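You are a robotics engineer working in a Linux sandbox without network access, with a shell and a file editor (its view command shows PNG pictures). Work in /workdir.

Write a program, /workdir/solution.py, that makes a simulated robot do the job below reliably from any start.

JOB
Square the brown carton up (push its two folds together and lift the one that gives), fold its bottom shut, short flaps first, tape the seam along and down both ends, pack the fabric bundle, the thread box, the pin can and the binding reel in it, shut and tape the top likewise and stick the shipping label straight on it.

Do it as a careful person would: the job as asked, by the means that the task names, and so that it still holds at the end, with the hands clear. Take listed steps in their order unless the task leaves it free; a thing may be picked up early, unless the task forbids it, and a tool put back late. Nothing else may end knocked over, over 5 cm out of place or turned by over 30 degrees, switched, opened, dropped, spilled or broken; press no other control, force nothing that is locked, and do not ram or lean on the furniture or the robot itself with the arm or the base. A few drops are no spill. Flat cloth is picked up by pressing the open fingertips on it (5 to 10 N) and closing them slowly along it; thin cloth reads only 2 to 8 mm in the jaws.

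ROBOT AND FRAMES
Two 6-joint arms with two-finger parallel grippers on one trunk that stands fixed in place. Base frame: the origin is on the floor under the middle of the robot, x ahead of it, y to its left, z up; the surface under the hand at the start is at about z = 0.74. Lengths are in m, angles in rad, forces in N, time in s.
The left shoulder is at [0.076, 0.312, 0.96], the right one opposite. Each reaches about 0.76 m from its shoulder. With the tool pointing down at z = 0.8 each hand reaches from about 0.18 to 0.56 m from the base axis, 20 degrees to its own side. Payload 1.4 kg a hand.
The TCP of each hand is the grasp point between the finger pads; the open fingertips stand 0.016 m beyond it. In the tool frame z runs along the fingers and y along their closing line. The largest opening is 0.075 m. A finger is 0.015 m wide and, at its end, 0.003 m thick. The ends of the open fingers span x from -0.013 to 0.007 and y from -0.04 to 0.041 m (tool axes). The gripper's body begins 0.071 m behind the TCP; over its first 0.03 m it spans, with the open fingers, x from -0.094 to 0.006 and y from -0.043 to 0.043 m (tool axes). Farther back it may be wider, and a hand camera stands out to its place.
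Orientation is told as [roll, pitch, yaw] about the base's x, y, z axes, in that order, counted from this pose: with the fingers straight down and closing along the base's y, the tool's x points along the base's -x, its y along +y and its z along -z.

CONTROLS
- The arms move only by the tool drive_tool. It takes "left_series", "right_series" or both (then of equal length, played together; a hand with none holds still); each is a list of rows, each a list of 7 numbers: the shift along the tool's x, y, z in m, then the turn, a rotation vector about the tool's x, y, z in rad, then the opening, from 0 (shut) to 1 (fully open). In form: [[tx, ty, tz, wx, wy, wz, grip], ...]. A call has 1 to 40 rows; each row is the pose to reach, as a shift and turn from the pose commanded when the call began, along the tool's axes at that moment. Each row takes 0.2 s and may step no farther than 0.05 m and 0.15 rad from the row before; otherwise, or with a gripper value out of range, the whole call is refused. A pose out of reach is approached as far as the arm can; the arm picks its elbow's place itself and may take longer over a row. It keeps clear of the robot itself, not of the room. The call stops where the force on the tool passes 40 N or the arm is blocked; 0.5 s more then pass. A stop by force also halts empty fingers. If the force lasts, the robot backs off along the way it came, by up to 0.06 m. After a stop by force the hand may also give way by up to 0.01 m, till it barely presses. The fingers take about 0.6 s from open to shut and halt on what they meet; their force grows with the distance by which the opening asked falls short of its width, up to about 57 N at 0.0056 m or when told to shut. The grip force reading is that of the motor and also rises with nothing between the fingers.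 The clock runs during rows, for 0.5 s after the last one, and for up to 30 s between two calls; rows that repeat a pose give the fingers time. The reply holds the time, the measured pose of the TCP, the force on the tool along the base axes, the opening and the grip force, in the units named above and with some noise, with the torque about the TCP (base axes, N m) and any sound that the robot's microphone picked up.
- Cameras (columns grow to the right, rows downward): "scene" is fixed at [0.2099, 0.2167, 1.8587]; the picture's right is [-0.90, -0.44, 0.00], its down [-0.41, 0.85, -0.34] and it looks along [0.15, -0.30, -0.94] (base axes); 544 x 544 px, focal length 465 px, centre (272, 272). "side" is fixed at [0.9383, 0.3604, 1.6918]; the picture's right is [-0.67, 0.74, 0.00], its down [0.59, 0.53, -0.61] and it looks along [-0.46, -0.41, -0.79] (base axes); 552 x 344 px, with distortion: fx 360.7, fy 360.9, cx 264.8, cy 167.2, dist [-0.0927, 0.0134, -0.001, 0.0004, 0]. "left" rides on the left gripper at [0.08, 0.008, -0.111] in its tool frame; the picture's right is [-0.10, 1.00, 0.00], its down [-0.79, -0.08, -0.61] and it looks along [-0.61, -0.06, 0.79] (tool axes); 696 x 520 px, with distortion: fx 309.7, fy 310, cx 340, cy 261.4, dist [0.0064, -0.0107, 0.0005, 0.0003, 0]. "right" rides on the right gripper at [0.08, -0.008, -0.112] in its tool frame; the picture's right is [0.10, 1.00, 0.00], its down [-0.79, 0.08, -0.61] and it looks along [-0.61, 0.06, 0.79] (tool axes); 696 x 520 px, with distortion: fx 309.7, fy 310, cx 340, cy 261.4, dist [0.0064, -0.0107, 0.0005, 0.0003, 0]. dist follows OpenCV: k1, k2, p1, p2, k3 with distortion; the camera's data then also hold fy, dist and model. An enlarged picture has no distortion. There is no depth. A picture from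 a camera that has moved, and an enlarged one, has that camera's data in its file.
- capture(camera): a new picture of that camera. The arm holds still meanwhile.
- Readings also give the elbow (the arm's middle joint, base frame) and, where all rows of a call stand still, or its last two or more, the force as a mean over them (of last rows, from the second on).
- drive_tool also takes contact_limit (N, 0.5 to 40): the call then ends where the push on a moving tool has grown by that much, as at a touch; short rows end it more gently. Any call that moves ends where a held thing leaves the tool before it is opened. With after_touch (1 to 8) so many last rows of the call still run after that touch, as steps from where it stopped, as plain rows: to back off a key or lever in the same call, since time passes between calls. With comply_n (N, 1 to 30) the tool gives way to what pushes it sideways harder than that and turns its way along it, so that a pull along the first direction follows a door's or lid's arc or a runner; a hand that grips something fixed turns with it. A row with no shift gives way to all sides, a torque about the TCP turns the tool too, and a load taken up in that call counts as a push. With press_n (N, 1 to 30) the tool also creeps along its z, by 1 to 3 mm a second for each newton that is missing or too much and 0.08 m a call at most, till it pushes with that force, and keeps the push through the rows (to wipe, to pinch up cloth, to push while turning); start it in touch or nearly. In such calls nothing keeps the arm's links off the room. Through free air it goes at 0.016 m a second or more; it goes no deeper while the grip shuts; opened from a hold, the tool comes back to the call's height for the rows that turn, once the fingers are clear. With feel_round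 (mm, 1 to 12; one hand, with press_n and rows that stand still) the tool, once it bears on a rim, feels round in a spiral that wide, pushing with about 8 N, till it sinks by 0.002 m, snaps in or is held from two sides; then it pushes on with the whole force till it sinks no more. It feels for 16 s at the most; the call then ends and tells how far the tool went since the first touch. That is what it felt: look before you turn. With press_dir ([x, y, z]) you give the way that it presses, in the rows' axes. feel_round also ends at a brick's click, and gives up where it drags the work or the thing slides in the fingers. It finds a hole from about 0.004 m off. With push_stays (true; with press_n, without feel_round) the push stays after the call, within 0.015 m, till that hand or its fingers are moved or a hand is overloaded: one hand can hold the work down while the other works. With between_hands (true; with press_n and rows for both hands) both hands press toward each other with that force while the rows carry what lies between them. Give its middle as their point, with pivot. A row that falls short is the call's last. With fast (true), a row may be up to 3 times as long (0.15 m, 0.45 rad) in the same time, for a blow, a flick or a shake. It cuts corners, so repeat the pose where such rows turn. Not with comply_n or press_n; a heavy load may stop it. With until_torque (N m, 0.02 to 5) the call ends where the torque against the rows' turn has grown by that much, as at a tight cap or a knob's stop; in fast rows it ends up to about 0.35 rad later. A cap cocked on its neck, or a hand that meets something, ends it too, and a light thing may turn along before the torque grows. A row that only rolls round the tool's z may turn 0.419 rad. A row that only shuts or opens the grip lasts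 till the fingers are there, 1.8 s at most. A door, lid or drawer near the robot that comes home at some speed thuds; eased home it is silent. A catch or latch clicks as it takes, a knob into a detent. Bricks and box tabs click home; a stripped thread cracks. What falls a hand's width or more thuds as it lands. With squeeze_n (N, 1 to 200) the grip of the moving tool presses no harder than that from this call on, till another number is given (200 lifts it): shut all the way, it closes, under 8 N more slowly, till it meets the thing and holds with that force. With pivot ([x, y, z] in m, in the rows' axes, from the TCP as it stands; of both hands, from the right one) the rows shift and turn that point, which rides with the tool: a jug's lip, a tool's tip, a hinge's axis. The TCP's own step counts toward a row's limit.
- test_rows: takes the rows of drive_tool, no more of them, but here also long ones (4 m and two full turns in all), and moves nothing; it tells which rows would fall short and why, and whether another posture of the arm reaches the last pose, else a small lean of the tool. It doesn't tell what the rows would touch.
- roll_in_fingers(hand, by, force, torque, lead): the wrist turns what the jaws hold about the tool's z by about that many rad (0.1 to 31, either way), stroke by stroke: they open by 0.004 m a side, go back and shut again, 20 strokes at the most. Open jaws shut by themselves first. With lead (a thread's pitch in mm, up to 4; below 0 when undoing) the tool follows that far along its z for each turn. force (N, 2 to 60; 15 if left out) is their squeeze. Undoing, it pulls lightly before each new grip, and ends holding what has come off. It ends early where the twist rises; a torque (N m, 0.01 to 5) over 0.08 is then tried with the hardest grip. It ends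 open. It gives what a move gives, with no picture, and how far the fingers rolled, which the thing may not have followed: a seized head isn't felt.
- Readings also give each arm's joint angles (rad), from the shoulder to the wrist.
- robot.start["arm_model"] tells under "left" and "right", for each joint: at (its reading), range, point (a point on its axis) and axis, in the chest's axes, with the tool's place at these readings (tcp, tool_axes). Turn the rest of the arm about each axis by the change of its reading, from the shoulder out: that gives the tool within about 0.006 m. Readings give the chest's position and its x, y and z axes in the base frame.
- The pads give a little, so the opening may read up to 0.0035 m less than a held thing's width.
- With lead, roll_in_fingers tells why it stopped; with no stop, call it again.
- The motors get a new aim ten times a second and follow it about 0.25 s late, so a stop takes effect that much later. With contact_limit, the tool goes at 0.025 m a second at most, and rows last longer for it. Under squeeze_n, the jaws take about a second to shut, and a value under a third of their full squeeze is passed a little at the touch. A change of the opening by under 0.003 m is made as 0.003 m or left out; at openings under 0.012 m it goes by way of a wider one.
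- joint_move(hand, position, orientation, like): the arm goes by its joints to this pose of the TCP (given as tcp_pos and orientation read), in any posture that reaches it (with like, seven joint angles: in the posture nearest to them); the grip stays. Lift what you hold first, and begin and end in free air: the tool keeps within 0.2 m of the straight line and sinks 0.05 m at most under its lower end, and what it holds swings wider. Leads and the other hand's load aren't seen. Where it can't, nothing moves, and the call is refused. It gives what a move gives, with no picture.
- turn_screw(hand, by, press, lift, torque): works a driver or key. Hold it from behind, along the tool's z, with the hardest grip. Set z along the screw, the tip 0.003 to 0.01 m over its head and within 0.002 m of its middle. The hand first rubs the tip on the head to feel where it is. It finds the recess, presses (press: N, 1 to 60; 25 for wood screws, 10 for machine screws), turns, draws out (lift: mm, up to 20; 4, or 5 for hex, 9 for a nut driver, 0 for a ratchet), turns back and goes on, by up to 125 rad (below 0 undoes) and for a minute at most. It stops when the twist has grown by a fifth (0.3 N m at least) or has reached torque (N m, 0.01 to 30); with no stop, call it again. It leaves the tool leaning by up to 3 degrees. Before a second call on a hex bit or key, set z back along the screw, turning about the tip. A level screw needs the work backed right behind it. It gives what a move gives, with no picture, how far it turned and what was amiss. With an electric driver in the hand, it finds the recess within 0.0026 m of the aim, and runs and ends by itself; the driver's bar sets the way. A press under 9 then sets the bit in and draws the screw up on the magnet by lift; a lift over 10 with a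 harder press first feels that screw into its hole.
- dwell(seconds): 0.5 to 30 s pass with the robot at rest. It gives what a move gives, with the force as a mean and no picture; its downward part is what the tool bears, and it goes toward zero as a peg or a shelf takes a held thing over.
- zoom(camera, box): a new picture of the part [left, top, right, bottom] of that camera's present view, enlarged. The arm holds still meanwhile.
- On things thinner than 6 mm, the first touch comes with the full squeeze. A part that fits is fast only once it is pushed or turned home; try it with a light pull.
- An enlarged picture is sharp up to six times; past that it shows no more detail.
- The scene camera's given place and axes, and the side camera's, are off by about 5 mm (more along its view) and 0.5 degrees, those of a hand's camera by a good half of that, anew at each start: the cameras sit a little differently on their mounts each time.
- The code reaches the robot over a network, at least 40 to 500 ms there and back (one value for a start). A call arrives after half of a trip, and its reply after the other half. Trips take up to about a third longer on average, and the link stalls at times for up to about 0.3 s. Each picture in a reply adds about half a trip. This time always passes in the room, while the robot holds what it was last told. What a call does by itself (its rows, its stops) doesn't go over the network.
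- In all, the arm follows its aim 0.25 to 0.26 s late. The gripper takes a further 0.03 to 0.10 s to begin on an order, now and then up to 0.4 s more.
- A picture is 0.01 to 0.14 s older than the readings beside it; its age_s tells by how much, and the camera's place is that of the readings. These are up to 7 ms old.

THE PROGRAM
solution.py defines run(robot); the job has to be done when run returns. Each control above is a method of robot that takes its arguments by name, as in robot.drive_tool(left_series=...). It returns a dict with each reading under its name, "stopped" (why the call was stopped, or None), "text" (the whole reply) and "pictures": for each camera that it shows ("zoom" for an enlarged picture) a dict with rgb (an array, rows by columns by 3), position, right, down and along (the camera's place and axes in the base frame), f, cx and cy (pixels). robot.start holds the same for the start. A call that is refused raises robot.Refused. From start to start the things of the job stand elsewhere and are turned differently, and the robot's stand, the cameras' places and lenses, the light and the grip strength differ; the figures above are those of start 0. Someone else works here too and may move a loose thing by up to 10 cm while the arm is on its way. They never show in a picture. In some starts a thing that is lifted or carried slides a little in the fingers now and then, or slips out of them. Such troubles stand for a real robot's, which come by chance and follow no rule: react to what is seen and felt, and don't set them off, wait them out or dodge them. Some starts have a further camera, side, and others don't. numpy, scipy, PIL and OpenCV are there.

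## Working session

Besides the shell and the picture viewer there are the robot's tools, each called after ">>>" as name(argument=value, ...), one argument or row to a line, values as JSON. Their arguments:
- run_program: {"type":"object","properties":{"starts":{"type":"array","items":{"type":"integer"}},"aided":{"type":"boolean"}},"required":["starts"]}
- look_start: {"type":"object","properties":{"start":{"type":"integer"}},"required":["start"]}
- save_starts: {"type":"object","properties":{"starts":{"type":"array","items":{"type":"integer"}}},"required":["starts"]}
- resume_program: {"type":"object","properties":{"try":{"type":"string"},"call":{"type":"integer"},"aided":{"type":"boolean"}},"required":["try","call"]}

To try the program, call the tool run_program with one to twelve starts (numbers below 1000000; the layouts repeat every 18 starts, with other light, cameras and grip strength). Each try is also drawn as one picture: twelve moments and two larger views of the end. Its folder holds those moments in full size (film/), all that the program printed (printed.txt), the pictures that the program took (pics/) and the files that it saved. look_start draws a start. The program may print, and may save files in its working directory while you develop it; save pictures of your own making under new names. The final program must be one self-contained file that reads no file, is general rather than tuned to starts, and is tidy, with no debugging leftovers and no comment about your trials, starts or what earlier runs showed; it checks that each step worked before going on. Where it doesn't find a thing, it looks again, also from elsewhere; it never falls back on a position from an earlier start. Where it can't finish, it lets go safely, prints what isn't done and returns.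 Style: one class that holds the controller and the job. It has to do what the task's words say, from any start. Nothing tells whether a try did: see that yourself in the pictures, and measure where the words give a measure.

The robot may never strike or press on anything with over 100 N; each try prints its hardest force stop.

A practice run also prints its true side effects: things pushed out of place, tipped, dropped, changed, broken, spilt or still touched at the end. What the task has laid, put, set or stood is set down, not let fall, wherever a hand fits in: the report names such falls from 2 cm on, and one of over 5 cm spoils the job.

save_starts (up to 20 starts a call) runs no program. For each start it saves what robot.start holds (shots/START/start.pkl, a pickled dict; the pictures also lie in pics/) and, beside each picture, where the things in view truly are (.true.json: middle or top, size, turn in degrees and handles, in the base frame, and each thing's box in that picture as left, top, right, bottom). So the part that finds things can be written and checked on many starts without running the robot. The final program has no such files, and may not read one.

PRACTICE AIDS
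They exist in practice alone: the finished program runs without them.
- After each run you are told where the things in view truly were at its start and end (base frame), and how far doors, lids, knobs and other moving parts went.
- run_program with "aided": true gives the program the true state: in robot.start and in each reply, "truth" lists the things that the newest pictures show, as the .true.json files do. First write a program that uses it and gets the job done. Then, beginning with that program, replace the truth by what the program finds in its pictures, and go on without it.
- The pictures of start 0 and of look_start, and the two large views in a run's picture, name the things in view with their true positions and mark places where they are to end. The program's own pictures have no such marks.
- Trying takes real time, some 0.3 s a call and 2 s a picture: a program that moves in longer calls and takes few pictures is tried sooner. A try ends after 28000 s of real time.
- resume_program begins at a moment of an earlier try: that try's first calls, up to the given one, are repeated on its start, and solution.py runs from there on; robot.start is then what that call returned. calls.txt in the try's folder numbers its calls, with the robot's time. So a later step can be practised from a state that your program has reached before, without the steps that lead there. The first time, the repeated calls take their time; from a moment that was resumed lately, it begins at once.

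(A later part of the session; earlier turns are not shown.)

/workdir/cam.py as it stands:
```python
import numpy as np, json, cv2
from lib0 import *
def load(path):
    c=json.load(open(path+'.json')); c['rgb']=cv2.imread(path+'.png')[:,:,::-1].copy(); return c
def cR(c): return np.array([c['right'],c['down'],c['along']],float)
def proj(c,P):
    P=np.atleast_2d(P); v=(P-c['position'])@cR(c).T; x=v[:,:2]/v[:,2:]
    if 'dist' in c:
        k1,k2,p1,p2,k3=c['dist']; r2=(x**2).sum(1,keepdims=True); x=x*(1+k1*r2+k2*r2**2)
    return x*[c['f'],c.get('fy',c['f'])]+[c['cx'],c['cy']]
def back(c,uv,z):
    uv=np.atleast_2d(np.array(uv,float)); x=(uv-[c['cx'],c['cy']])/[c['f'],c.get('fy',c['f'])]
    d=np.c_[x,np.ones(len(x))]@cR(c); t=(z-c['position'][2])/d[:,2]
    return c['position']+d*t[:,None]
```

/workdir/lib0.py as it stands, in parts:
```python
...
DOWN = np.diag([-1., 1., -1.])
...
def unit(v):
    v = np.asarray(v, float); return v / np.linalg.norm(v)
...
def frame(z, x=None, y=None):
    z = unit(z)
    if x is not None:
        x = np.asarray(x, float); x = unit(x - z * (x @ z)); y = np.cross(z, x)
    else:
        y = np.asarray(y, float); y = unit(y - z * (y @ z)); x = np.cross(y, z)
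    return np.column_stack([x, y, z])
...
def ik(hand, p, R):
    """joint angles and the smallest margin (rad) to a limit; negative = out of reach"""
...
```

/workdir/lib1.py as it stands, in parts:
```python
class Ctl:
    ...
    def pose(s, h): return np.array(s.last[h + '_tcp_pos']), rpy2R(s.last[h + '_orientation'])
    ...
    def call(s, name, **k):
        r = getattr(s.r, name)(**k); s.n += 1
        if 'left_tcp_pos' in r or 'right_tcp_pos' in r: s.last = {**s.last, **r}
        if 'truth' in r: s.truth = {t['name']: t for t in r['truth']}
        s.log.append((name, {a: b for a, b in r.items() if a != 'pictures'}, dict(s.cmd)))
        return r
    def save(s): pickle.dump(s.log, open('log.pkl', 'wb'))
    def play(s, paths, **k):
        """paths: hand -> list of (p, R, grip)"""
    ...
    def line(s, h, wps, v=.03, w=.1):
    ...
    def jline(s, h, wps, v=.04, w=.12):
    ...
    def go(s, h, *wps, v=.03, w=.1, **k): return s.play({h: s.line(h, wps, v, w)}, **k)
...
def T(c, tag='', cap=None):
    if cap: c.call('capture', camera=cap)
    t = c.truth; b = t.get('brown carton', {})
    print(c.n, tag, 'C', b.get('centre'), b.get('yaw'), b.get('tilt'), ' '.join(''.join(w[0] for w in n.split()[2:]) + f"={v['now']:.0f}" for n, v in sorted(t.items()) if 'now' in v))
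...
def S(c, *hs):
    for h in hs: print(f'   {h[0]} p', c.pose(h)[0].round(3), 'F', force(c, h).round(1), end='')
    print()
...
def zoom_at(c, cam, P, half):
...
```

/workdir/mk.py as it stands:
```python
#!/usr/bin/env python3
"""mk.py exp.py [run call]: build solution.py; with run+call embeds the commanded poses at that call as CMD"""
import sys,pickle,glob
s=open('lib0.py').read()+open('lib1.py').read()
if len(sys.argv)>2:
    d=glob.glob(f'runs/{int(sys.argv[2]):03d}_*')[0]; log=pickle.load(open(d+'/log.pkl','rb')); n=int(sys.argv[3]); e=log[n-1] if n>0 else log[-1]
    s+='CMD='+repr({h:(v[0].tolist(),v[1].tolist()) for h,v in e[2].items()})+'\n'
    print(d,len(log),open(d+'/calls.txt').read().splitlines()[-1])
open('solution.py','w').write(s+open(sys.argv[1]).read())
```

>>> resume_program(
  try="017_start9",
  call=19,
  aided=true,
)

```text
start 9: the program ran to its end; ended at 121 s after 33 calls; force stops 1, the hardest at 40 N; side effects: wr carton back is still touched; wr carton back bottom is still touched; picture: runs/019_start9/film.png
truly, at the start (base frame, m): brown carton middle [0.456, 0.074, 0.742], turned -90.0 degrees; fabric bundle middle [0.356, 0.354, 0.756], turned -99.0 degrees; brown carton inside top [0.418, 0.074, 0.821], turned -90.0 degrees; thread box middle [0.44, 0.332, 0.755], turned 73.0 degrees; pin can middle [0.331, -0.262, 0.753], turned -1.0 degrees; binding reel middle [0.333, -0.344, 0.757], turned -143.0 degrees; shipping label middle [0.543, 0.277, 0.815], turned -90.0 degrees; brown carton back bottom flap middle [0.374, -0.082, 0.751], turned to 0.0 degrees (shut 90.0, open 0.0); brown carton back wall middle [0.457, -0.082, 0.751], turned to 178.0 degrees (shut 90.0, open 0.0); brown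 carton front bottom flap middle [0.373, 0.074, 0.742], turned to 0.0 degrees (shut 90.0, open 0.0); brown carton left bottom flap middle [0.376, 0.097, 0.748], turned to 0.0 degrees (shut 90.0, open 0.0); brown carton back top flap middle [0.541, -0.081, 0.751], turned to 0.0 degrees (shut 90.0, open 0.0); brown carton left wall middle [0.456, 0.098, 0.748], turned to 2.0 degrees (shut 90.0, open 0.0); brown carton front top flap middle [0.539, 0.075, 0.742], turned to 0.0 degrees (shut 90.0, open 0.0); brown carton left top flap middle [0.535, 0.098, 0.748], turned to 0.0 degrees (shut 90.0, open 0.0); red tape gun middle [0.588, -0.299, 0.769], turned 10.0 degrees
truly, at the end (base frame, m): brown carton middle [0.424, 0.032, 0.742], turned -62.0 degrees; fabric bundle middle [0.356, 0.354, 0.756], turned -99.0 degrees; brown carton inside top [0.391, 0.015, 0.821], turned -62.0 degrees; thread box middle [0.44, 0.332, 0.755], turned 73.0 degrees; pin can middle [0.331, -0.262, 0.753], turned -1.0 degrees; binding reel middle [0.333, -0.344, 0.757], turned -143.0 degrees; shipping label middle [0.543, 0.277, 0.815], turned -90.0 degrees; brown carton front bottom flap middle [0.351, -0.007, 0.742], turned to 0.0 degrees (shut 90.0, open 0.0); brown carton left bottom flap middle [0.343, 0.016, 0.748], turned to 0.3 degrees (shut 90.0, open 0.0); brown carton left wall middle [0.413, 0.053, 0.748], turned to 2.0 degrees (shut 90.0, open 0.0); brown carton back wall middle [0.497, -0.106, 0.751], turned to 178.0 degrees (shut 90.0, open 0.0); brown carton back bottom flap middle [0.423, -0.145, 0.751], turned to 0.5 degrees (shut 90.0, open 0.0); brown carton front top flap middle [0.498, 0.071, 0.742], turned to 0.3 degrees (shut 90.0, open 0.0); brown carton right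 wall middle [0.508, -0.127, 0.744], turned to 2.0 degrees (shut 90.0, open 0.0); brown carton left top flap middle [0.484, 0.09, 0.748], turned to 0.1 degrees (shut 90.0, open 0.0); brown carton right bottom flap middle [0.438, -0.164, 0.744], turned to -0.1 degrees (shut 90.0, open 0.0)
truly, parts that move: brown carton back bottom flap turns from 90 (shut) to 0 (open) degrees: 0 at the start, 0 to 2.7 on the way, 0.5 at the end; brown carton back wall turns from 90 (shut) to 0 (open) degrees: 178 at the start, 73.5 to 178 on the way, 178 at the end; brown carton front bottom flap turns from 90 (shut) to 0 (open) degrees: 0 at the start, 0 to 1.5 on the way, 0 at the end; brown carton left bottom flap turns from 90 (shut) to 0 (open) degrees: 0 at the start, -1.2 to 0.3 on the way, 0.3 at the end; brown carton back top flap turns from 90 (shut) to 0 (open) degrees: 0 at the start, 0 to 0.1 on the way, 0.1 at the end; brown carton left wall turns from 90 (shut) to 0 (open) degrees: 2 at the start, 2 to 106.5 on the way, 2 at the end; brown carton front top flap turns from 90 (shut) to 0 (open) degrees: 0 at the start, 0 to 0.3 on the way, 0.3 at the end; brown carton left top flap turns from 90 (shut) to 0 (open) degrees: 0 at the start, 0 to 0.1 on the way, 0.1 at the end
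   l p [ 0.358 -0.047  0.78 ] F [ 26.6 -29.8 -58.1]
6  C [0.43, 0.035, 0.742] -63.0 0 bbf=0 bw=178 fbf=1 ftf=0 lbf=-0 ltf=0 lw=2 rbf=0 rw=2
lw=2.0 lw=2.0 lw=2.0    WARN unreachable right -0.585 [0.8581 1.4535 0.2402 1.2132 1.6906 0.8562]
   WARN unreachable right -0.548
11  C [0.43, 0.035, 0.742] -63.0 0 bbf=0 bw=178 fbf=1 ftf=0 lbf=-0 ltf=0 lw=2 rbf=-0 rw=2
   WARN unreachable right -0.474

to 90: lw=2.0 M=10.74 F=[ -1.4 -18.9  53.1]    WARN unreachable right -0.401

to 110: lw=2.0 M=14.56 F=[  0.2 -24.6  72. ]    WARN unreachable right -0.401

to 125: lw=2.0 M=16.69 F=[  3.9 -25.9  82.6]    WARN unreachable right -0.401

to 140: lw=2.0 M=-1.18 F=[-1.6  2.3 -5.8] 19  C [0.431, 0.035, 0.742] -63.0 0 bbf=0 bw=178 fbf=1 ftf=0 lbf=-0 ltf=0 lw=2 rbf=-0 rw=2
   WARN unreachable right -0.401

to 120: lw=2.0 M=17.60 F=[-14.7 -25.3  87.2] lw=2.0    WARN unreachable right -0.402

to 100: lw=2.0 M=13.57 F=[-18.2 -21.2  67.1] lw=2.0    WARN unreachable right -0.406

to 80: lw=2.0 M=9.10 F=[-22.3 -17.4  44.9] lw=2.0    WARN unreachable right -0.407
   STOPPED 29 stopped in row 12 (right hand): the force on the tool passed its limit at 40 N (the readings are from after the stop) (hand on the other arm); the commanded pose is now the measured one

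to 60: lw=2.0 M=-0.00 F=[-0.  0. -0.] lw=2.0 lw=2.0 lw=2.0 lw=2.0 33  C [0.424, 0.032, 0.742] -62.0 0 bbf=0 bw=178 fbf=0 ftf=0 lbf=0 ltf=0 lw=2 rbf=-0 rw=2
```

```bash
cd /workdir
cat > maps.py <<'E'
import json,glob,numpy as np,cv2
def things(s):
    d={}
    for f in glob.glob(f'shots/{s}/pics/*.true.json'):
        for t in json.load(open(f))['things']: d[t['name']]=t
    return d
if __name__=='__main__':
  W=np.full((6*250,3*520,3),255,np.uint8)
  for s in range(18):
    d=things(s); ox,oy=(s%3)*520+260,(s//3)*250+250
    px=lambda P:np.int32([[ox-p[1]*400,oy-(p[0]-.22)*400] for p in P])
    def rect(c,sz,yaw,col,fill=False):
        a=np.radians(yaw);u=np.array([np.cos(a),np.sin(a)]);v=np.array([-u[1],u[0]])
        P=px([np.array(c[:2])+i*u*sz[0]/2+j*v*sz[1]/2 for i,j in((1,1),(1,-1),(-1,-1),(-1,1))])
        cv2.fillPoly(W,[P],col) if fill else cv2.polylines(W,[P],True,col,1)
    for x in (.3,.4,.5,.6,.7,.8): cv2.polylines(W,[px([(x,-.62),(x,.62)])],False,(230,230,230))
    for y in np.arange(-.6,.61,.1): cv2.polylines(W,[px([(.25,y),(.82,y)])],False,(230,230,230) if abs(y)>.01 else (150,150,150))
    t=d['brown carton'];a=np.radians(t['yaw']);u=np.array([np.cos(a),np.sin(a)])
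    rect(np.array(t['centre'][:2])+u*.078,(.359,.243),t['yaw'],(60,120,170),True)
    for n,col in(('fabric bundle',(200,100,255)),('thread box',(0,150,0)),('pin can',(255,0,0)),('binding reel',(150,0,150))):
        if n in d: rect(d[n]['centre'],d[n]['size'],d[n]['yaw'],col,True)
    if 'shipping label' in d:
        t=d['shipping label'];a=np.radians(t['yaw']+90);u=np.array([np.cos(a),np.sin(a)])
        rect(np.array(t['centre'][:2])+u*.028,(.118,.12),t['yaw'],(50,50,50),True); rect(t['centre'],t['size'],t['yaw'],(180,180,180),True)
    t=d['red tape gun'];a=np.radians(t['yaw']);u=np.array([np.cos(a),np.sin(a)]);v=np.array([-u[1],u[0]]);h=np.array(t['handles'][0][:2])
    rect(h,(.128,.02),t['yaw'],(0,0,255),True);o=h+u*.064
    cv2.circle(W,tuple(px([o+.06*u+.029*v])[0].tolist()),22,(0,140,255),-1);cv2.circle(W,tuple(px([o+.167*u-.03*v])[0].tolist()),5,(0,0,0),-1)
    for n in d:
        if n not in('fabric bundle','thread box','pin can','binding reel','shipping label','red tape gun') and 'carton' not in n and 'size' in d[n]: rect(d[n]['centre'],d[n]['size'],d[n].get('yaw',0),(0,0,0))
    cv2.putText(W,str(s),(ox-255,oy-225),0,.7,(0,0,0),2)
  cv2.imwrite('v/maps.png',W)
E
python3 maps.py
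```

```text
Traceback (most recent call last):
  File "/workdir/maps.py", line 25, in <module>
    t=d['red tape gun'];a=np.radians(t['yaw']);u=np.array([np.cos(a),np.sin(a)]);v=np.array([-u[1],u[0]]);h=np.array(t['handles'][0][:2])
      ~^^^^^^^^^^^^^^^^
KeyError: 'red tape gun'
```

View /workdir/v/maps.png

```text
The path /workdir/v/maps.png does not exist. Please provide a valid path.
```

```bash
cd /workdir && python3 - <<'E'
from maps import *
for s in range(18):
    d=things(s); print(s,[n for n in d if 'carton ' not in n])
E
```

```text
0 ['brown carton', 'fabric bundle', 'thread box', 'pin can', 'binding reel', 'shipping label', 'red tape gun']
1 ['brown carton', 'fabric bundle', 'thread box', 'pin can', 'binding reel', 'shipping label', 'label feeder']
2 ['brown carton', 'fabric bundle', 'thread box', 'pin can', 'binding reel', 'shipping label']
3 ['brown carton', 'fabric bundle', 'thread box', 'pin can', 'binding reel', 'shipping label']
4 ['brown carton', 'fabric bundle', 'thread box', 'pin can', 'binding reel', 'shipping label', 'label feeder']
5 ['brown carton', 'fabric bundle', 'thread box', 'pin can', 'binding reel', 'shipping label']
6 ['brown carton', 'fabric bundle', 'thread box', 'pin can', 'binding reel', 'shipping label', 'label feeder']
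7 ['brown carton', 'fabric bundle', 'thread box', 'pin can', 'binding reel', 'shipping label', 'label feeder']
8 ['brown carton', 'fabric bundle', 'thread box', 'pin can', 'binding reel', 'shipping label', 'label feeder']
9 ['brown carton', 'fabric bundle', 'thread box', 'pin can', 'binding reel', 'shipping label', 'red tape gun']
10 ['brown carton', 'fabric bundle', 'thread box', 'pin can', 'binding reel', 'shipping label']
11 ['brown carton', 'fabric bundle', 'thread box', 'pin can', 'binding reel', 'shipping label', 'label feeder']
12 ['brown carton', 'fabric bundle', 'thread box', 'pin can', 'binding reel', 'shipping label']
13 ['brown carton', 'fabric bundle', 'thread box', 'pin can', 'binding reel', 'shipping label']
14 ['brown carton', 'fabric bundle', 'thread box', 'pin can', 'binding reel', 'shipping label']
15 ['brown carton', 'fabric bundle', 'thread box', 'pin can', 'binding reel', 'shipping label', 'red tape gun']
16 ['brown carton', 'fabric bundle', 'thread box', 'pin can', 'binding reel', 'shipping label', 'label feeder']
17 ['brown carton', 'fabric bundle', 'thread box', 'pin can', 'binding reel', 'shipping label', 'label feeder']
```

```bash
cd /workdir && cat > maps.py <<'E'
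import json,glob,numpy as np,cv2
from cam import *
def things(s):
    d={}
    for f in glob.glob(f'shots/{s}/pics/*.true.json'):
        for t in json.load(open(f))['things']: d[t['name']]=t
    return d
def ortho(c,z=.75,xr=(.22,.86),yr=(-.66,.66),k=400):
    xs=np.arange(xr[1],xr[0],-1/k); ys=np.arange(yr[1],yr[0],-1/k); YY,XX=np.meshgrid(ys,xs)
    uv=proj(c,np.c_[XX.ravel(),YY.ravel(),np.full(XX.size,z)]).reshape(*XX.shape,2).astype(np.float32)
    return cv2.remap(c['rgb'],uv[...,0],uv[...,1],cv2.INTER_CUBIC)
if __name__=='__main__':
    ims=[]
    for s in range(18):
        im=ortho(load(f'shots/{s}/pics/000_scene'))[:,:,::-1].copy()
        for x in np.arange(.3,.85,.1):
            for y in np.arange(-.6,.61,.1): cv2.circle(im,(int((.66-y)*400),int((.86-x)*400)),2 if abs(y)<.01 or abs(x-.5)<.01 else 1,(255,0,0),-1)
        cv2.putText(im,str(s),(3,22),0,.7,(0,255,255),2); ims.append(im)
    cv2.imwrite('v/maps.png',np.vstack([np.hstack(ims[i:i+3]) for i in range(0,18,3)]))
E
python3 maps.py
```

```text
(no output)
```

View /workdir/v/maps.png

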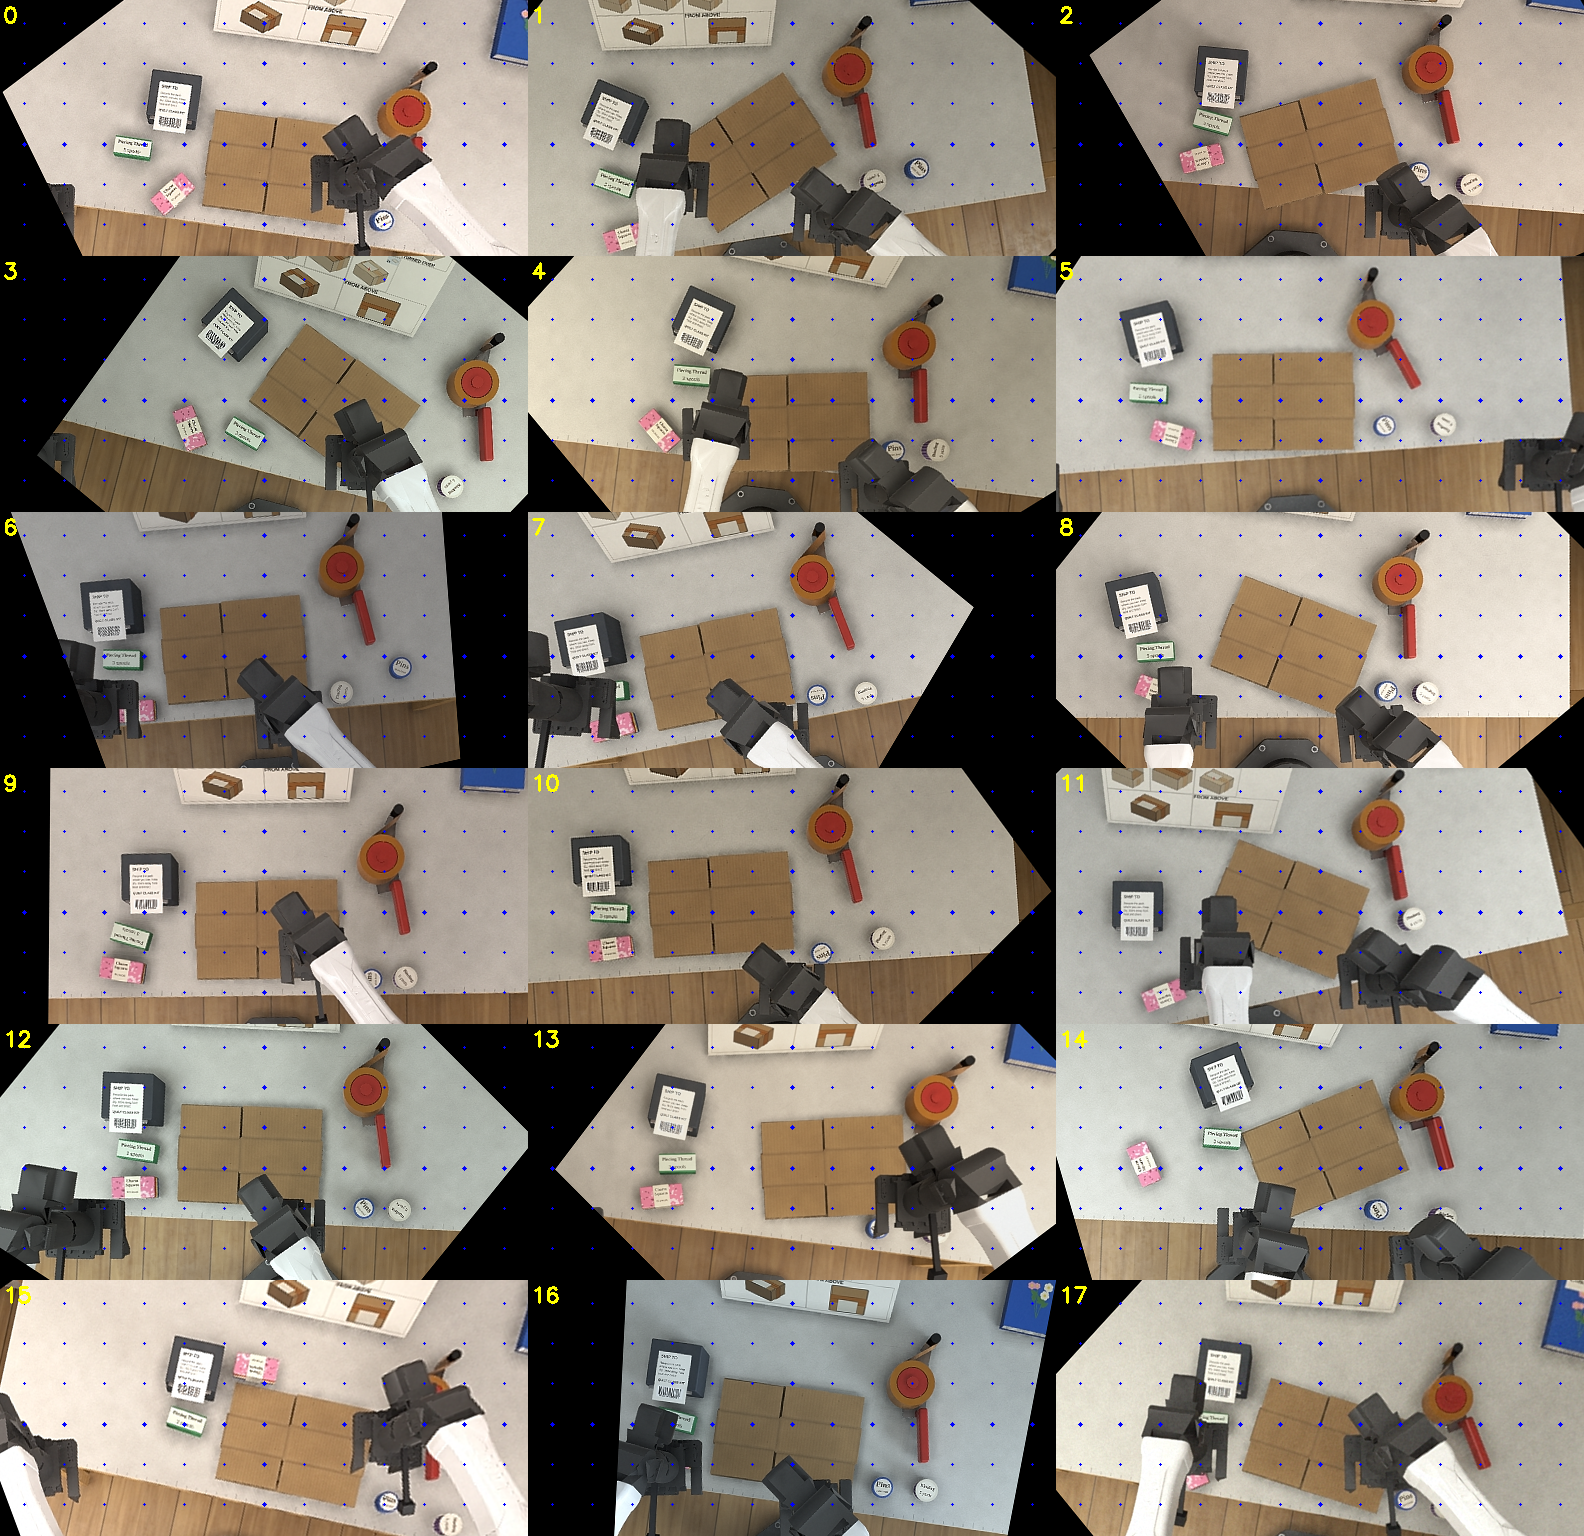

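```bash
cd /workdir
python3 - <<'E'
from maps import *
d=things(5)
for n in d: print(n,d[n].get('centre'),d[n].get('yaw'))
E
cat > e5.py <<'E'
def run(robot):
    c = Ctl(robot); c.call('capture',camera='scene')
    t=c.truth['brown carton']; x=t['centre'][0]; yl=t['centre'][1]+.102; yr=yl-.36
    RR = frame([0.1,0.0,-1], x=[-1,0,0])
    def RL(t): return frame([0.15,-np.sin(np.radians(t)),-np.cos(np.radians(t))], x=[-1,0,0])
    def tcp(tip,R,w): return np.asarray(tip)-R@[0,w/2,.016]
    w=.05; g=w/.075; R=RL(15)
    c.play({'right': c.jline('right', [([.35,-.3,.95],RR,.02),([x,yr-.013,.85], RR, 0.02), ([x,yr-.013,.775], RR, 0.02)]), 'left': c.jline('left', [(tcp([x,yl+.012,.86],R,w), R, g), (tcp([x,yl+.012,.765],R,w), R, g)])})
    c.play({'right': c.line('right', [([x,yr-.013,.745],)],v=.01), 'left': c.line('left', [(tcp([x,yl+.012,.728],R,w),)],v=.01)}); S(c,'left','right')
    pl=c.pose('left')[0]+c.pose('left')[1]@[0,w/2,.016]; zl=pl[2]+.001; pr=c.pose('right')[0]; print(pl)
    def both(h,f):
        p=np.array([x,pr[1]+np.sqrt(.362**2-h*h),zl+h]); d=unit([0,pr[1]-p[1],-h])*f
        c.play({'left': c.line('left', [W('left',tcp(p,R,w),R,d)],v=.008), 'right': c.line('right', [W('right',pr,RR,[0,-d[1],-8])],v=.008)})
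        a=c.truth['brown carton left wall']['now']; print(f"f{f} h{h}: tilt {c.truth['brown carton']['tilt']} a {a}",end=' | ')
        return a
    for h,f in ((0,1),(0,8),(.03,10),(.06,15),(.09,20),(.12,20),(.15,20),(.18,20),(.18,24)):
        if both(h,f)>10: break
    T(c); S(c,'left','right')
    def arc(a,f,RR,R,w):
        a=np.radians(a); p=np.array([x,pr[1]+.166+.205*np.cos(a),.747+.205*np.sin(a)]); d=unit([0,pr[1]+.03-p[1],.75-p[2]])*f
        c.play({'left': c.line('left', [W('left',p+R@[0,0,.004],R,d,w/.075)],v=.008,w=.06), 'right': c.line('right', [W('right',pr-[0,0,.004],RR,[0,-d[1],-8])],v=.008,w=.06)})
        T(c); S(c,'left','right')
    RR2=frame([0.1,1.0,-1], x=[-1,0,0])
    arc(40,6,RR,RL(50),.02); arc(55,6,RR2,RL(55),.025); arc(75,6,RR2,RL(50),.035); arc(90,6,RR2,RL(45),.04)
    zoom_at(c,'scene',[x,.05,.85],.25)
    c.save()
E
python3 mk.py e5.py
```

```text
brown carton [0.499, 0.164, 0.742] -90.0
fabric bundle [0.415, 0.359, 0.756] 75.0
brown carton inside None -90.0
thread box [0.518, 0.42, 0.755] -93.0
pin can [0.438, -0.167, 0.753] -144.0
binding reel [0.44, -0.312, 0.757] 58.0
shipping label [0.635, 0.4, 0.815] -76.0
```

>>> run_program(
  starts=[5],
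  aided=true,
)

```text
start 5: the program ran to its end; ended at 33 s after 18 calls; force stops 0; side effects: wr carton is still touched; wr carton back is still touched; picture: runs/020_start5/film.png
truly, at the start (base frame, m): brown carton middle [0.499, 0.164, 0.742], turned -90.0 degrees; fabric bundle middle [0.415, 0.359, 0.756], turned 75.0 degrees; brown carton inside top [0.462, 0.164, 0.821], turned -90.0 degrees; thread box middle [0.518, 0.42, 0.755], turned -93.0 degrees; pin can middle [0.438, -0.167, 0.753], turned -144.0 degrees; binding reel middle [0.44, -0.312, 0.757], turned 58.0 degrees; shipping label middle [0.635, 0.4, 0.815], turned -76.0 degrees
truly, at the end (base frame, m): brown carton middle [0.587, 0.079, 0.916], turned -115.0 degrees; fabric bundle middle [0.415, 0.359, 0.756], turned 75.0 degrees; brown carton inside top [0.539, 0.04, 0.979], turned -115.0 degrees; thread box middle [0.518, 0.42, 0.755], turned -93.0 degrees; pin can middle [0.438, -0.167, 0.753], turned -144.0 degrees; binding reel middle [0.44, -0.312, 0.757], turned 58.0 degrees; shipping label middle [0.635, 0.4, 0.815], turned -76.0 degrees; brown carton right wall middle [0.529, -0.045, 0.8], turned to 2.0 degrees (shut 90.0, open 0.0); brown carton left wall middle [0.594, 0.09, 0.937], turned to 2.0 degrees (shut 90.0, open 0.0); brown carton back wall middle [0.535, -0.033, 0.82], turned to 178.0 degrees (shut 90.0, open 0.0); brown carton left bottom flap middle [0.52, 0.118, 0.945], turned to 0.0 degrees (shut 90.0, open 0.0); brown carton right bottom flap middle [0.455, -0.017, 0.808], turned to -0.0 degrees (shut 90.0, open 0.0); brown carton left top flap middle [0.668, 0.063, 0.929], turned to 0.0 degrees (shut 90.0, open 0.0);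 brown carton front bottom flap middle [0.51, 0.108, 0.924], turned to -0.0 degrees (shut 90.0, open 0.0); brown carton back top flap middle [0.613, -0.062, 0.812], turned to -0.3 degrees (shut 90.0, open 0.0); brown carton back bottom flap middle [0.458, -0.004, 0.829], turned to 0.0 degrees (shut 90.0, open 0.0)
truly, parts that move: brown carton left wall turns from 90 (shut) to 0 (open) degrees: 2 at the start, 2 to 2 on the way, 2 at the end; brown carton right wall turns from 90 (shut) to 0 (open) degrees: 2 at the start, 2 to 2 on the way, 2 at the end; brown carton back wall turns from 90 (shut) to 0 (open) degrees: 178 at the start, 178 to 178 on the way, 178 at the end; brown carton left top flap turns from 90 (shut) to 0 (open) degrees: 0 at the start, 0 to 0 on the way, 0 at the end; brown carton left bottom flap turns from 90 (shut) to 0 (open) degrees: 0 at the start, 0 to 0 on the way, 0 at the end; brown carton right top flap turns from 90 (shut) to 0 (open) degrees: -0 at the start, -0 to 0.7 on the way, 0.7 at the end; brown carton right bottom flap turns from 90 (shut) to 0 (open) degrees: -0 at the start, -0 to -0 on the way, -0 at the end; brown carton front top flap turns from 90 (shut) to 0 (open) degrees: 0 at the start, 0 to 0 on the way, 0 at the end
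   l p [0.499 0.26  0.762] F [ 0.8 -1.  -3. ]   r p [ 0.501 -0.106  0.755] F [ 0.1  0.2 -3.1]
[0.5018 0.2798 0.7402]
f1 h0: tilt 0 a 2.0 | f8 h0: tilt 0 a 2.0 | f10 h0.03: tilt 3 a 2.0 | f15 h0.06: tilt 7 a 2.0 | f20 h0.09: tilt 12 a 2.0 | f20 h0.12: tilt 16 a 2.0 | f20 h0.15: tilt 21 a 2.0 | f20 h0.18: tilt 28 a 2.0 | f24 h0.18: tilt 28 a 2.0 | 12  C [0.49, 0.137, 0.863] -87.0 28 bw=178 fbf=0 ftf=0 lbf=0 ltf=0 lw=2 rbf=-0 rtf=-0 rw=2
   l p [0.485 0.196 0.929] F [  0.9 -21.6  -6.8]   r p [ 0.498 -0.1    0.756] F [ 0.3 20.  -8.3]
13  C [0.505, 0.154, 0.814] -91.0 16 bbf=0 btf=0 bw=178 lbf=0 ltf=0 lw=2 rbf=-0 rtf=-0 rw=2
   l p [0.505 0.249 0.863] F [  1.6 -12.6   2. ]   r p [ 0.5   -0.105  0.755] F [ 0.2  5.4 -9.2]
14  C [0.519, 0.141, 0.83] -94.0 20 btf=0 bw=178 fbf=0 lbf=0 ltf=0 lw=2 rbf=-0 rtf=-0 rw=2
   l p [0.522 0.232 0.886] F [ -0.2 -17.4  -0. ]   r p [ 0.505 -0.113  0.75 ] F [-0.6  5.7 -5.8]
15  C [0.556, 0.117, 0.873] -104.0 30 btf=0 bw=178 fbf=0 lbf=0 ltf=0 lw=2 rbf=-0 rtf=-0 rw=2
   l p [0.566 0.19  0.946] F [ -4.6 -20.7  -8.3]   r p [ 0.505 -0.114  0.75 ] F [-0.5  5.7 -7.3]
16  C [0.587, 0.08, 0.914] -115.0 41 btf=-0 bw=178 fbf=0 lbf=0 ltf=0 lw=2 rbf=-0 rtf=1 rw=2
   l p [0.603 0.136 0.998] F [ -8.3 -18.  -12. ]   r p [ 0.505 -0.115  0.75 ] F [-0.3  5.8 -8.9]
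```

```bash
cd /workdir
cat > e5.py <<'E'
def run(robot):
    c = Ctl(robot); c.call('capture',camera='scene')
    t=c.truth['brown carton']; x=t['centre'][0]; yl=t['centre'][1]+.102; yr=yl-.36
    def RS(s,t,k=.25): return frame([0.0,-s*np.sin(np.radians(t)),-np.cos(np.radians(t))], x=[-k,-s,0])
    TIP=np.array([.007,0,.016])
    def tcp(tip,R): return np.asarray(tip)-R@TIP
    def tip(h): return c.pose(h)[0]+c.pose(h)[1]@TIP
    RL=RS(1,15); RR=RS(-1,15)
    c.play({'right': c.jline('right', [([.35,-.3,.95],DOWN,.02),(tcp([x,yr-.012,.85],RR), RR, 0.02), (tcp([x,yr-.012,.77],RR), RR, 0.02)]), 'left': c.jline('left', [(tcp([x,yl+.012,.86],RL), RL, .02), (tcp([x,yl+.012,.77],RL), RL, .02)])})
    c.play({'right': c.line('right', [(tcp([x,yr-.012,.73],RR),)],v=.01), 'left': c.line('left', [(tcp([x,yl+.012,.73],RL),)],v=.01)}); S(c,'left','right')
    pl=tip('left'); pr=tip('right'); print(pl,pr)
    for i in range(5):
        e=pr[2]+.0055-tip('right')[2]
        if abs(e)<.001: break
        c.go('right',(c.cmd['right'][0]+[0,0,e+(.014 if i==0 else 0)],),v=.005)
    print(i,tip('right')); zr=tip('right')[2]
    c.play({'right': c.line('right', [(c.cmd['right'][0]+[0,.022,0],)],v=.008), 'left': c.line('left', [W('left',tcp([x,yl+.002,pl[2]],RL),RL,[0,-2,-2])],v=.008)}); S(c,'left','right'); print(tip('left'),tip('right'))
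    pl=tip('left'); L=pl[1]-tip('right')[1]
    def both(h,f):
        p=np.array([x,pl[1]-np.sqrt(L**2-h*h),zr+h]); d=unit([0,pl[1]-p[1],-h])*f
        c.play({'right': c.line('right', [W('right',tcp(p,RR),RR,d)],v=.008), 'left': c.line('left', [W('left',tcp(pl,RL),RL,[0,-d[1],-5])],v=.008)})
        a=c.truth['brown carton left wall']['now']; print(f"f{f} h{h}: tilt {c.truth['brown carton']['tilt']} a {a}",end=' | ')
        return a
    for h,f in ((0,6),(.02,10),(.04,14),(.06,18),(.08,22),(.1,26),(.1,30)):
        if both(h,f)>10: break
    else:
        c.save(); return
    T(c); S(c,'left','right')
    def arc(a,f,RL,RR):
        a=np.radians(a); p=np.array([x,pl[1]-.203-.156*np.cos(a),pl[2]+.156*np.sin(a)]); d=unit(pl-p)*f
        c.play({'right': c.line('right', [W('right',tcp(p,RR),RR,d)],v=.008,w=.06), 'left': c.line('left', [W('left',tcp(pl,RL),RL,[0,-d[1],-6])],v=.008,w=.06)})
        T(c); print(tip('right'),end=''); S(c,'left','right')
    arc(40,6,RL,RR); arc(55,6,RS(1,25),RS(-1,25,.5)); arc(70,6,RS(1,35),RS(-1,25,.8))
    zoom_at(c,'scene',[x,.1,.85],.25)
    c.save()
E
python3 mk.py e5.py; python3 - <<'E'
from lib0 import *
def RS(s,t,k=.25): return frame([0.0,-s*np.sin(np.radians(t)),-np.cos(np.radians(t))], x=[-k,-s,0])
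print(ik('left',np.array([.5,.24,.75]),RS(1,15)),ik('right',np.array([.5,-.04,.76]),RS(-1,15)),ik('right',np.array([.5,0.02,.9]),RS(-1,25,.8)),sep='\n')
E
```

```text
(array([-0.0536,  0.978 ,  1.3925,  0.7854,  1.3094,  1.2621]), np.float64(0.7495583365190417))
(array([0.3717, 1.05  , 1.2038, 0.7908, 1.3273, 1.7011]), np.float64(0.35789388107886433))
(array([0.4382, 1.0787, 0.6345, 1.2331, 1.1781, 1.3248]), np.float64(0.0999806672636594))
```

>>> run_program(
  starts=[5],
  aided=true,
)

```text
start 5: the program ran to its end; ended at 21 s after 13 calls; force stops 0; side effects: wr carton is still touched; wr carton left is still touched; picture: runs/021_start5/film.png
truly, at the start (base frame, m): brown carton middle [0.499, 0.164, 0.742], turned -90.0 degrees; fabric bundle middle [0.415, 0.359, 0.756], turned 75.0 degrees; brown carton inside top [0.462, 0.164, 0.821], turned -90.0 degrees; thread box middle [0.518, 0.42, 0.755], turned -93.0 degrees; pin can middle [0.438, -0.167, 0.753], turned -144.0 degrees; binding reel middle [0.44, -0.312, 0.757], turned 58.0 degrees; shipping label middle [0.635, 0.4, 0.815], turned -76.0 degrees
truly, at the end (base frame, m): brown carton middle [0.475, 0.049, 0.759], turned -81.0 degrees; fabric bundle middle [0.415, 0.359, 0.756], turned 75.0 degrees; brown carton inside top [0.439, 0.037, 0.838], turned -81.0 degrees; thread box middle [0.518, 0.42, 0.755], turned -93.0 degrees; pin can middle [0.445, -0.238, 0.753], turned -144.0 degrees; binding reel middle [0.44, -0.312, 0.757], turned 58.0 degrees; shipping label middle [0.635, 0.4, 0.815], turned -76.0 degrees; brown carton left wall middle [0.471, 0.072, 0.767], turned to 2.0 degrees (shut 90.0, open 0.0); brown carton left top flap middle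 [0.55, 0.084, 0.767], turned to 0.0 degrees (shut 90.0, open 0.0); brown carton left bottom flap middle [0.393, 0.06, 0.767], turned to 0.0 degrees (shut 90.0, open 0.0); brown carton front bottom flap middle [0.392, 0.037, 0.759], turned to -0.0 degrees (shut 90.0, open 0.0); brown carton front top flap middle [0.557, 0.062, 0.759], turned to 0.0 degrees (shut 90.0, open 0.0); brown carton back wall middle [0.498, -0.105, 0.754], turned to 178.0 degrees (shut 90.0, open 0.0); brown carton back bottom flap middle [0.416, -0.117, 0.754], turned to 0.0 degrees (shut 90.0, open 0.0); brown carton back top flap middle [0.581, -0.093, 0.754], turned to 0.0 degrees (shut 90.0, open 0.0); label feeder middle [0.661, 0.406, 0.777], turned -76.0 degrees
truly, parts that move: brown carton right wall turns from 90 (shut) to 0 (open) degrees: 2 at the start, 2 to 2 on the way, 2 at the end; brown carton left wall turns from 90 (shut) to 0 (open) degrees: 2 at the start, 2 to 2 on the way, 2 at the end; brown carton back wall turns from 90 (shut) to 0 (open) degrees: 178 at the start, 178 to 178 on the way, 178 at the end; brown carton left top flap turns from 90 (shut) to 0 (open) degrees: 0 at the start, 0 to 0 on the way, 0 at the end; brown carton right bottom flap turns from 90 (shut) to 0 (open) degrees: -0 at the start, -0 to -0 on the way, 0 at the end; brown carton right top flap turns from 90 (shut) to 0 (open) degrees: -0 at the start, -0 to -0 on the way, -0 at the end; brown carton left bottom flap turns from 90 (shut) to 0 (open) degrees: 0 at the start, 0 to 0 on the way, 0 at the end; brown carton back bottom flap turns from 90 (shut) to 0 (open) degrees: 0 at the start, 0 to 0 on the way, 0 at the end
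   l p [0.503 0.292 0.758] F [ 0.8 -1.3 -2.3]   r p [ 0.505 -0.118  0.753] F [ 0.3  1.  -1.3]
[0.5016 0.2809 0.744 ] [ 0.5031 -0.1073  0.7389]
2 [ 0.4976 -0.1084  0.7448]
   l p [0.502 0.276 0.758] F [ 0.1 -1.3 -0.9]   r p [ 0.501 -0.097  0.766] F [-0.1  0.6 -0.9]
[0.4999 0.2653 0.7446] [ 0.4996 -0.0865  0.7519]
f6 h0: tilt 0 a 2.0 | f10 h0.02: tilt 0 a 2.0 | f14 h0.04: tilt 1 a 2.0 | f18 h0.06: tilt 2 a 2.0 | f22 h0.08: tilt 3 a 2.0 | f26 h0.1: tilt 4 a 2.0 | f30 h0.1: tilt 5 a 2.0 |
```

```bash
cd /workdir && cat > e5.py <<'E'
def run(robot):
    c = Ctl(robot); c.call('capture',camera='scene')
    t=c.truth['brown carton']; x=t['centre'][0]; yl=t['centre'][1]+.102; yr=yl-.36
    def RS(s,t,k=.25): return frame([0.0,-s*np.sin(np.radians(t)),-np.cos(np.radians(t))], x=[-k,-s,0])
    def RN(t): return frame([0.1,np.sin(np.radians(t)),-np.cos(np.radians(t))], x=[-1,0,0])
    TIP=np.array([.007,0,.016]); TR=np.array([0,0,.016])
    def tip(h): return c.pose(h)[0]+c.pose(h)[1]@(TIP if h=='left' else TR)
    def WL(p,R,F=(0,0,0)): return W('left',p-R@TIP,R,F,.02)
    def WR(p,R,F=(0,0,0),g=.02): return W('right',p-R@TR,R,F,g)
    RL=RS(1,15); RR=RN(0)
    c.play({'right': c.jline('right', [([.35,-.3,.95],DOWN,.02),WR([x,yr-.015,.85],RR), WR([x,yr-.015,.77],RR)]), 'left': c.jline('left', [WL([x,yl+.012,.86],RL), WL([x,yl+.012,.77],RL)])})
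    c.play({'right': c.line('right', [WR([x,yr-.015,.73],RR)],v=.01), 'left': c.line('left', [WL([x,yl+.012,.73],RL)],v=.01)})
    pl=tip('left'); pr=tip('right'); print(pl,pr); zr=pr[2]
    c.play({'right': c.line('right', [WR([x,yr,zr],RR,[0,3,0])],v=.008), 'left': c.line('left', [WL([x,yl,pl[2]],RL,[0,-3,0])],v=.008)}); S(c,'left','right'); print(tip('left'),tip('right'))
    pl=tip('left'); L=pl[1]-tip('right')[1]
    def both(h,f):
        p=np.array([x,pl[1]-np.sqrt(L**2-h*h),zr+h]); d=unit([0,pl[1]-p[1],-h])*f
        c.play({'right': c.line('right', [WR(p,RN(-np.degrees(h/L)*.7),d)],v=.008), 'left': c.line('left', [WL(pl,RL,[0,-d[1],-4])],v=.008)})
        a=c.truth['brown carton left wall']['now']; print(f"f{f} h{h}: tilt {c.truth['brown carton']['tilt']} a {a}",end=' | ')
        return a
    for h,f in ((0,6),(.02,10),(.04,13),(.05,16),(.05,19),(.05,22),(.05,26),(.05,30)):
        if both(h,f)>10: break
    else:
        T(c); S(c,'left','right'); c.save(); return
    T(c); S(c,'left','right')
    def arc(a,f,RL,RR):
        a=np.radians(a); p=np.array([x,pl[1]-.208-.156*np.cos(a),zr+.156*np.sin(a)]); d=unit(pl-p)*f
        c.play({'right': c.line('right', [WR(p,RR,d)],v=.008,w=.06), 'left': c.line('left', [WL(pl,RL,[0,-d[1],-6])],v=.008,w=.06)})
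        T(c); print(tip('right'),end=''); S(c,'left','right')
    arc(45,6,RL,RN(10)); arc(60,6,RS(1,25),RN(20)); arc(75,5,RS(1,35),RN(25))
    zoom_at(c,'scene',[x,.1,.85],.25)
    c.save()
E
python3 mk.py e5.py
```

```text
(no output)
```

>>> run_program(
  starts=[5],
  aided=true,
)

```text
start 5: the program ran to its end; ended at 19 s after 12 calls; force stops 0; side effects: wr carton left is still touched; wr carton back is still touched; picture: runs/022_start5/film.png
truly, at the start (base frame, m): brown carton middle [0.499, 0.164, 0.742], turned -90.0 degrees; fabric bundle middle [0.415, 0.359, 0.756], turned 75.0 degrees; brown carton inside top [0.462, 0.164, 0.821], turned -90.0 degrees; thread box middle [0.518, 0.42, 0.755], turned -93.0 degrees; pin can middle [0.438, -0.167, 0.753], turned -144.0 degrees; binding reel middle [0.44, -0.312, 0.757], turned 58.0 degrees; shipping label middle [0.635, 0.4, 0.815], turned -76.0 degrees
truly, at the end (base frame, m): brown carton middle [0.499, 0.169, 0.753], turned -90.0 degrees; fabric bundle middle [0.415, 0.359, 0.756], turned 75.0 degrees; brown carton inside top [0.462, 0.178, 0.833], turned -90.0 degrees; thread box middle [0.518, 0.42, 0.755], turned -93.0 degrees; pin can middle [0.438, -0.167, 0.753], turned -144.0 degrees; binding reel middle [0.44, -0.312, 0.757], turned 58.0 degrees; shipping label middle [0.635, 0.4, 0.815], turned -76.0 degrees; brown carton right wall middle [0.501, -0.009, 0.777], turned to 2.0 degrees (shut 90.0, open 0.0); brown carton left wall middle [0.499, 0.193, 0.757], turned to 2.1 degrees (shut 90.0, open 0.0); brown carton back wall middle [0.5, 0.015, 0.78], turned to 178.0 degrees (shut 90.0, open 0.0); brown carton right bottom flap middle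 [0.421, -0.01, 0.777], turned to -0.0 degrees (shut 90.0, open 0.0); brown carton left top flap middle [0.579, 0.194, 0.757], turned to 0.0 degrees (shut 90.0, open 0.0); brown carton left bottom flap middle [0.42, 0.193, 0.757], turned to 0.0 degrees (shut 90.0, open 0.0); brown carton back top flap middle [0.584, 0.016, 0.78], turned to 0.0 degrees (shut 90.0, open 0.0); brown carton back bottom flap middle [0.417, 0.015, 0.78], turned to 0.0 degrees (shut 90.0, open 0.0); brown carton front top flap middle [0.583, 0.17, 0.753], turned to 0.0 degrees (shut 90.0, open 0.0)
truly, parts that move: brown carton right wall turns from 90 (shut) to 0 (open) degrees: 2 at the start, 2 to 2 on the way, 2 at the end; brown carton left wall turns from 90 (shut) to 0 (open) degrees: 2 at the start, 2 to 2.1 on the way, 2.1 at the end; brown carton back wall turns from 90 (shut) to 0 (open) degrees: 178 at the start, 178 to 178 on the way, 178 at the end; brown carton right bottom flap turns from 90 (shut) to 0 (open) degrees: -0 at the start, -0 to -0 on the way, -0 at the end; brown carton right top flap turns from 90 (shut) to 0 (open) degrees: -0 at the start, -0 to -0 on the way, -0 at the end; brown carton left top flap turns from 90 (shut) to 0 (open) degrees: 0 at the start, 0 to 0 on the way, 0 at the end; brown carton left bottom flap turns from 90 (shut) to 0 (open) degrees: 0 at the start, 0 to 0 on the way, 0 at the end; brown carton back bottom flap turns from 90 (shut) to 0 (open) degrees: 0 at the start, 0 to 0 on the way, 0 at the end
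[0.502  0.2802 0.744 ] [ 0.5021 -0.1081  0.7393]
   l p [0.502 0.278 0.759] F [-0.  -3.8 -2.2]   r p [ 0.497 -0.098  0.757] F [-0.4  3.  -1.6]
[0.5006 0.2671 0.7452] [ 0.499 -0.098  0.741]
f6 h0: tilt 0 a 2.0 | f10 h0.02: tilt 1 a 2.0 | f13 h0.04: tilt 6 a 2.0 | f16 h0.05: tilt 8 a 2.0 | f19 h0.05: tilt 8 a 2.0 | f22 h0.05: tilt 8 a 2.0 | f26 h0.05: tilt 7 a 2.0 | f30 h0.05: tilt 7 a 2.1 | 12  C [0.499, 0.169, 0.753] -90.0 7 bbf=0 btf=0 bw=178 lbf=0 ltf=0 lw=2 rbf=-0 rtf=-0 rw=2
   l p [0.501 0.27  0.76 ] F [ -0.3 -28.1  -3.2]   r p [ 0.493 -0.086  0.8  ] F [ 0.3 27.7 -3.3]
```

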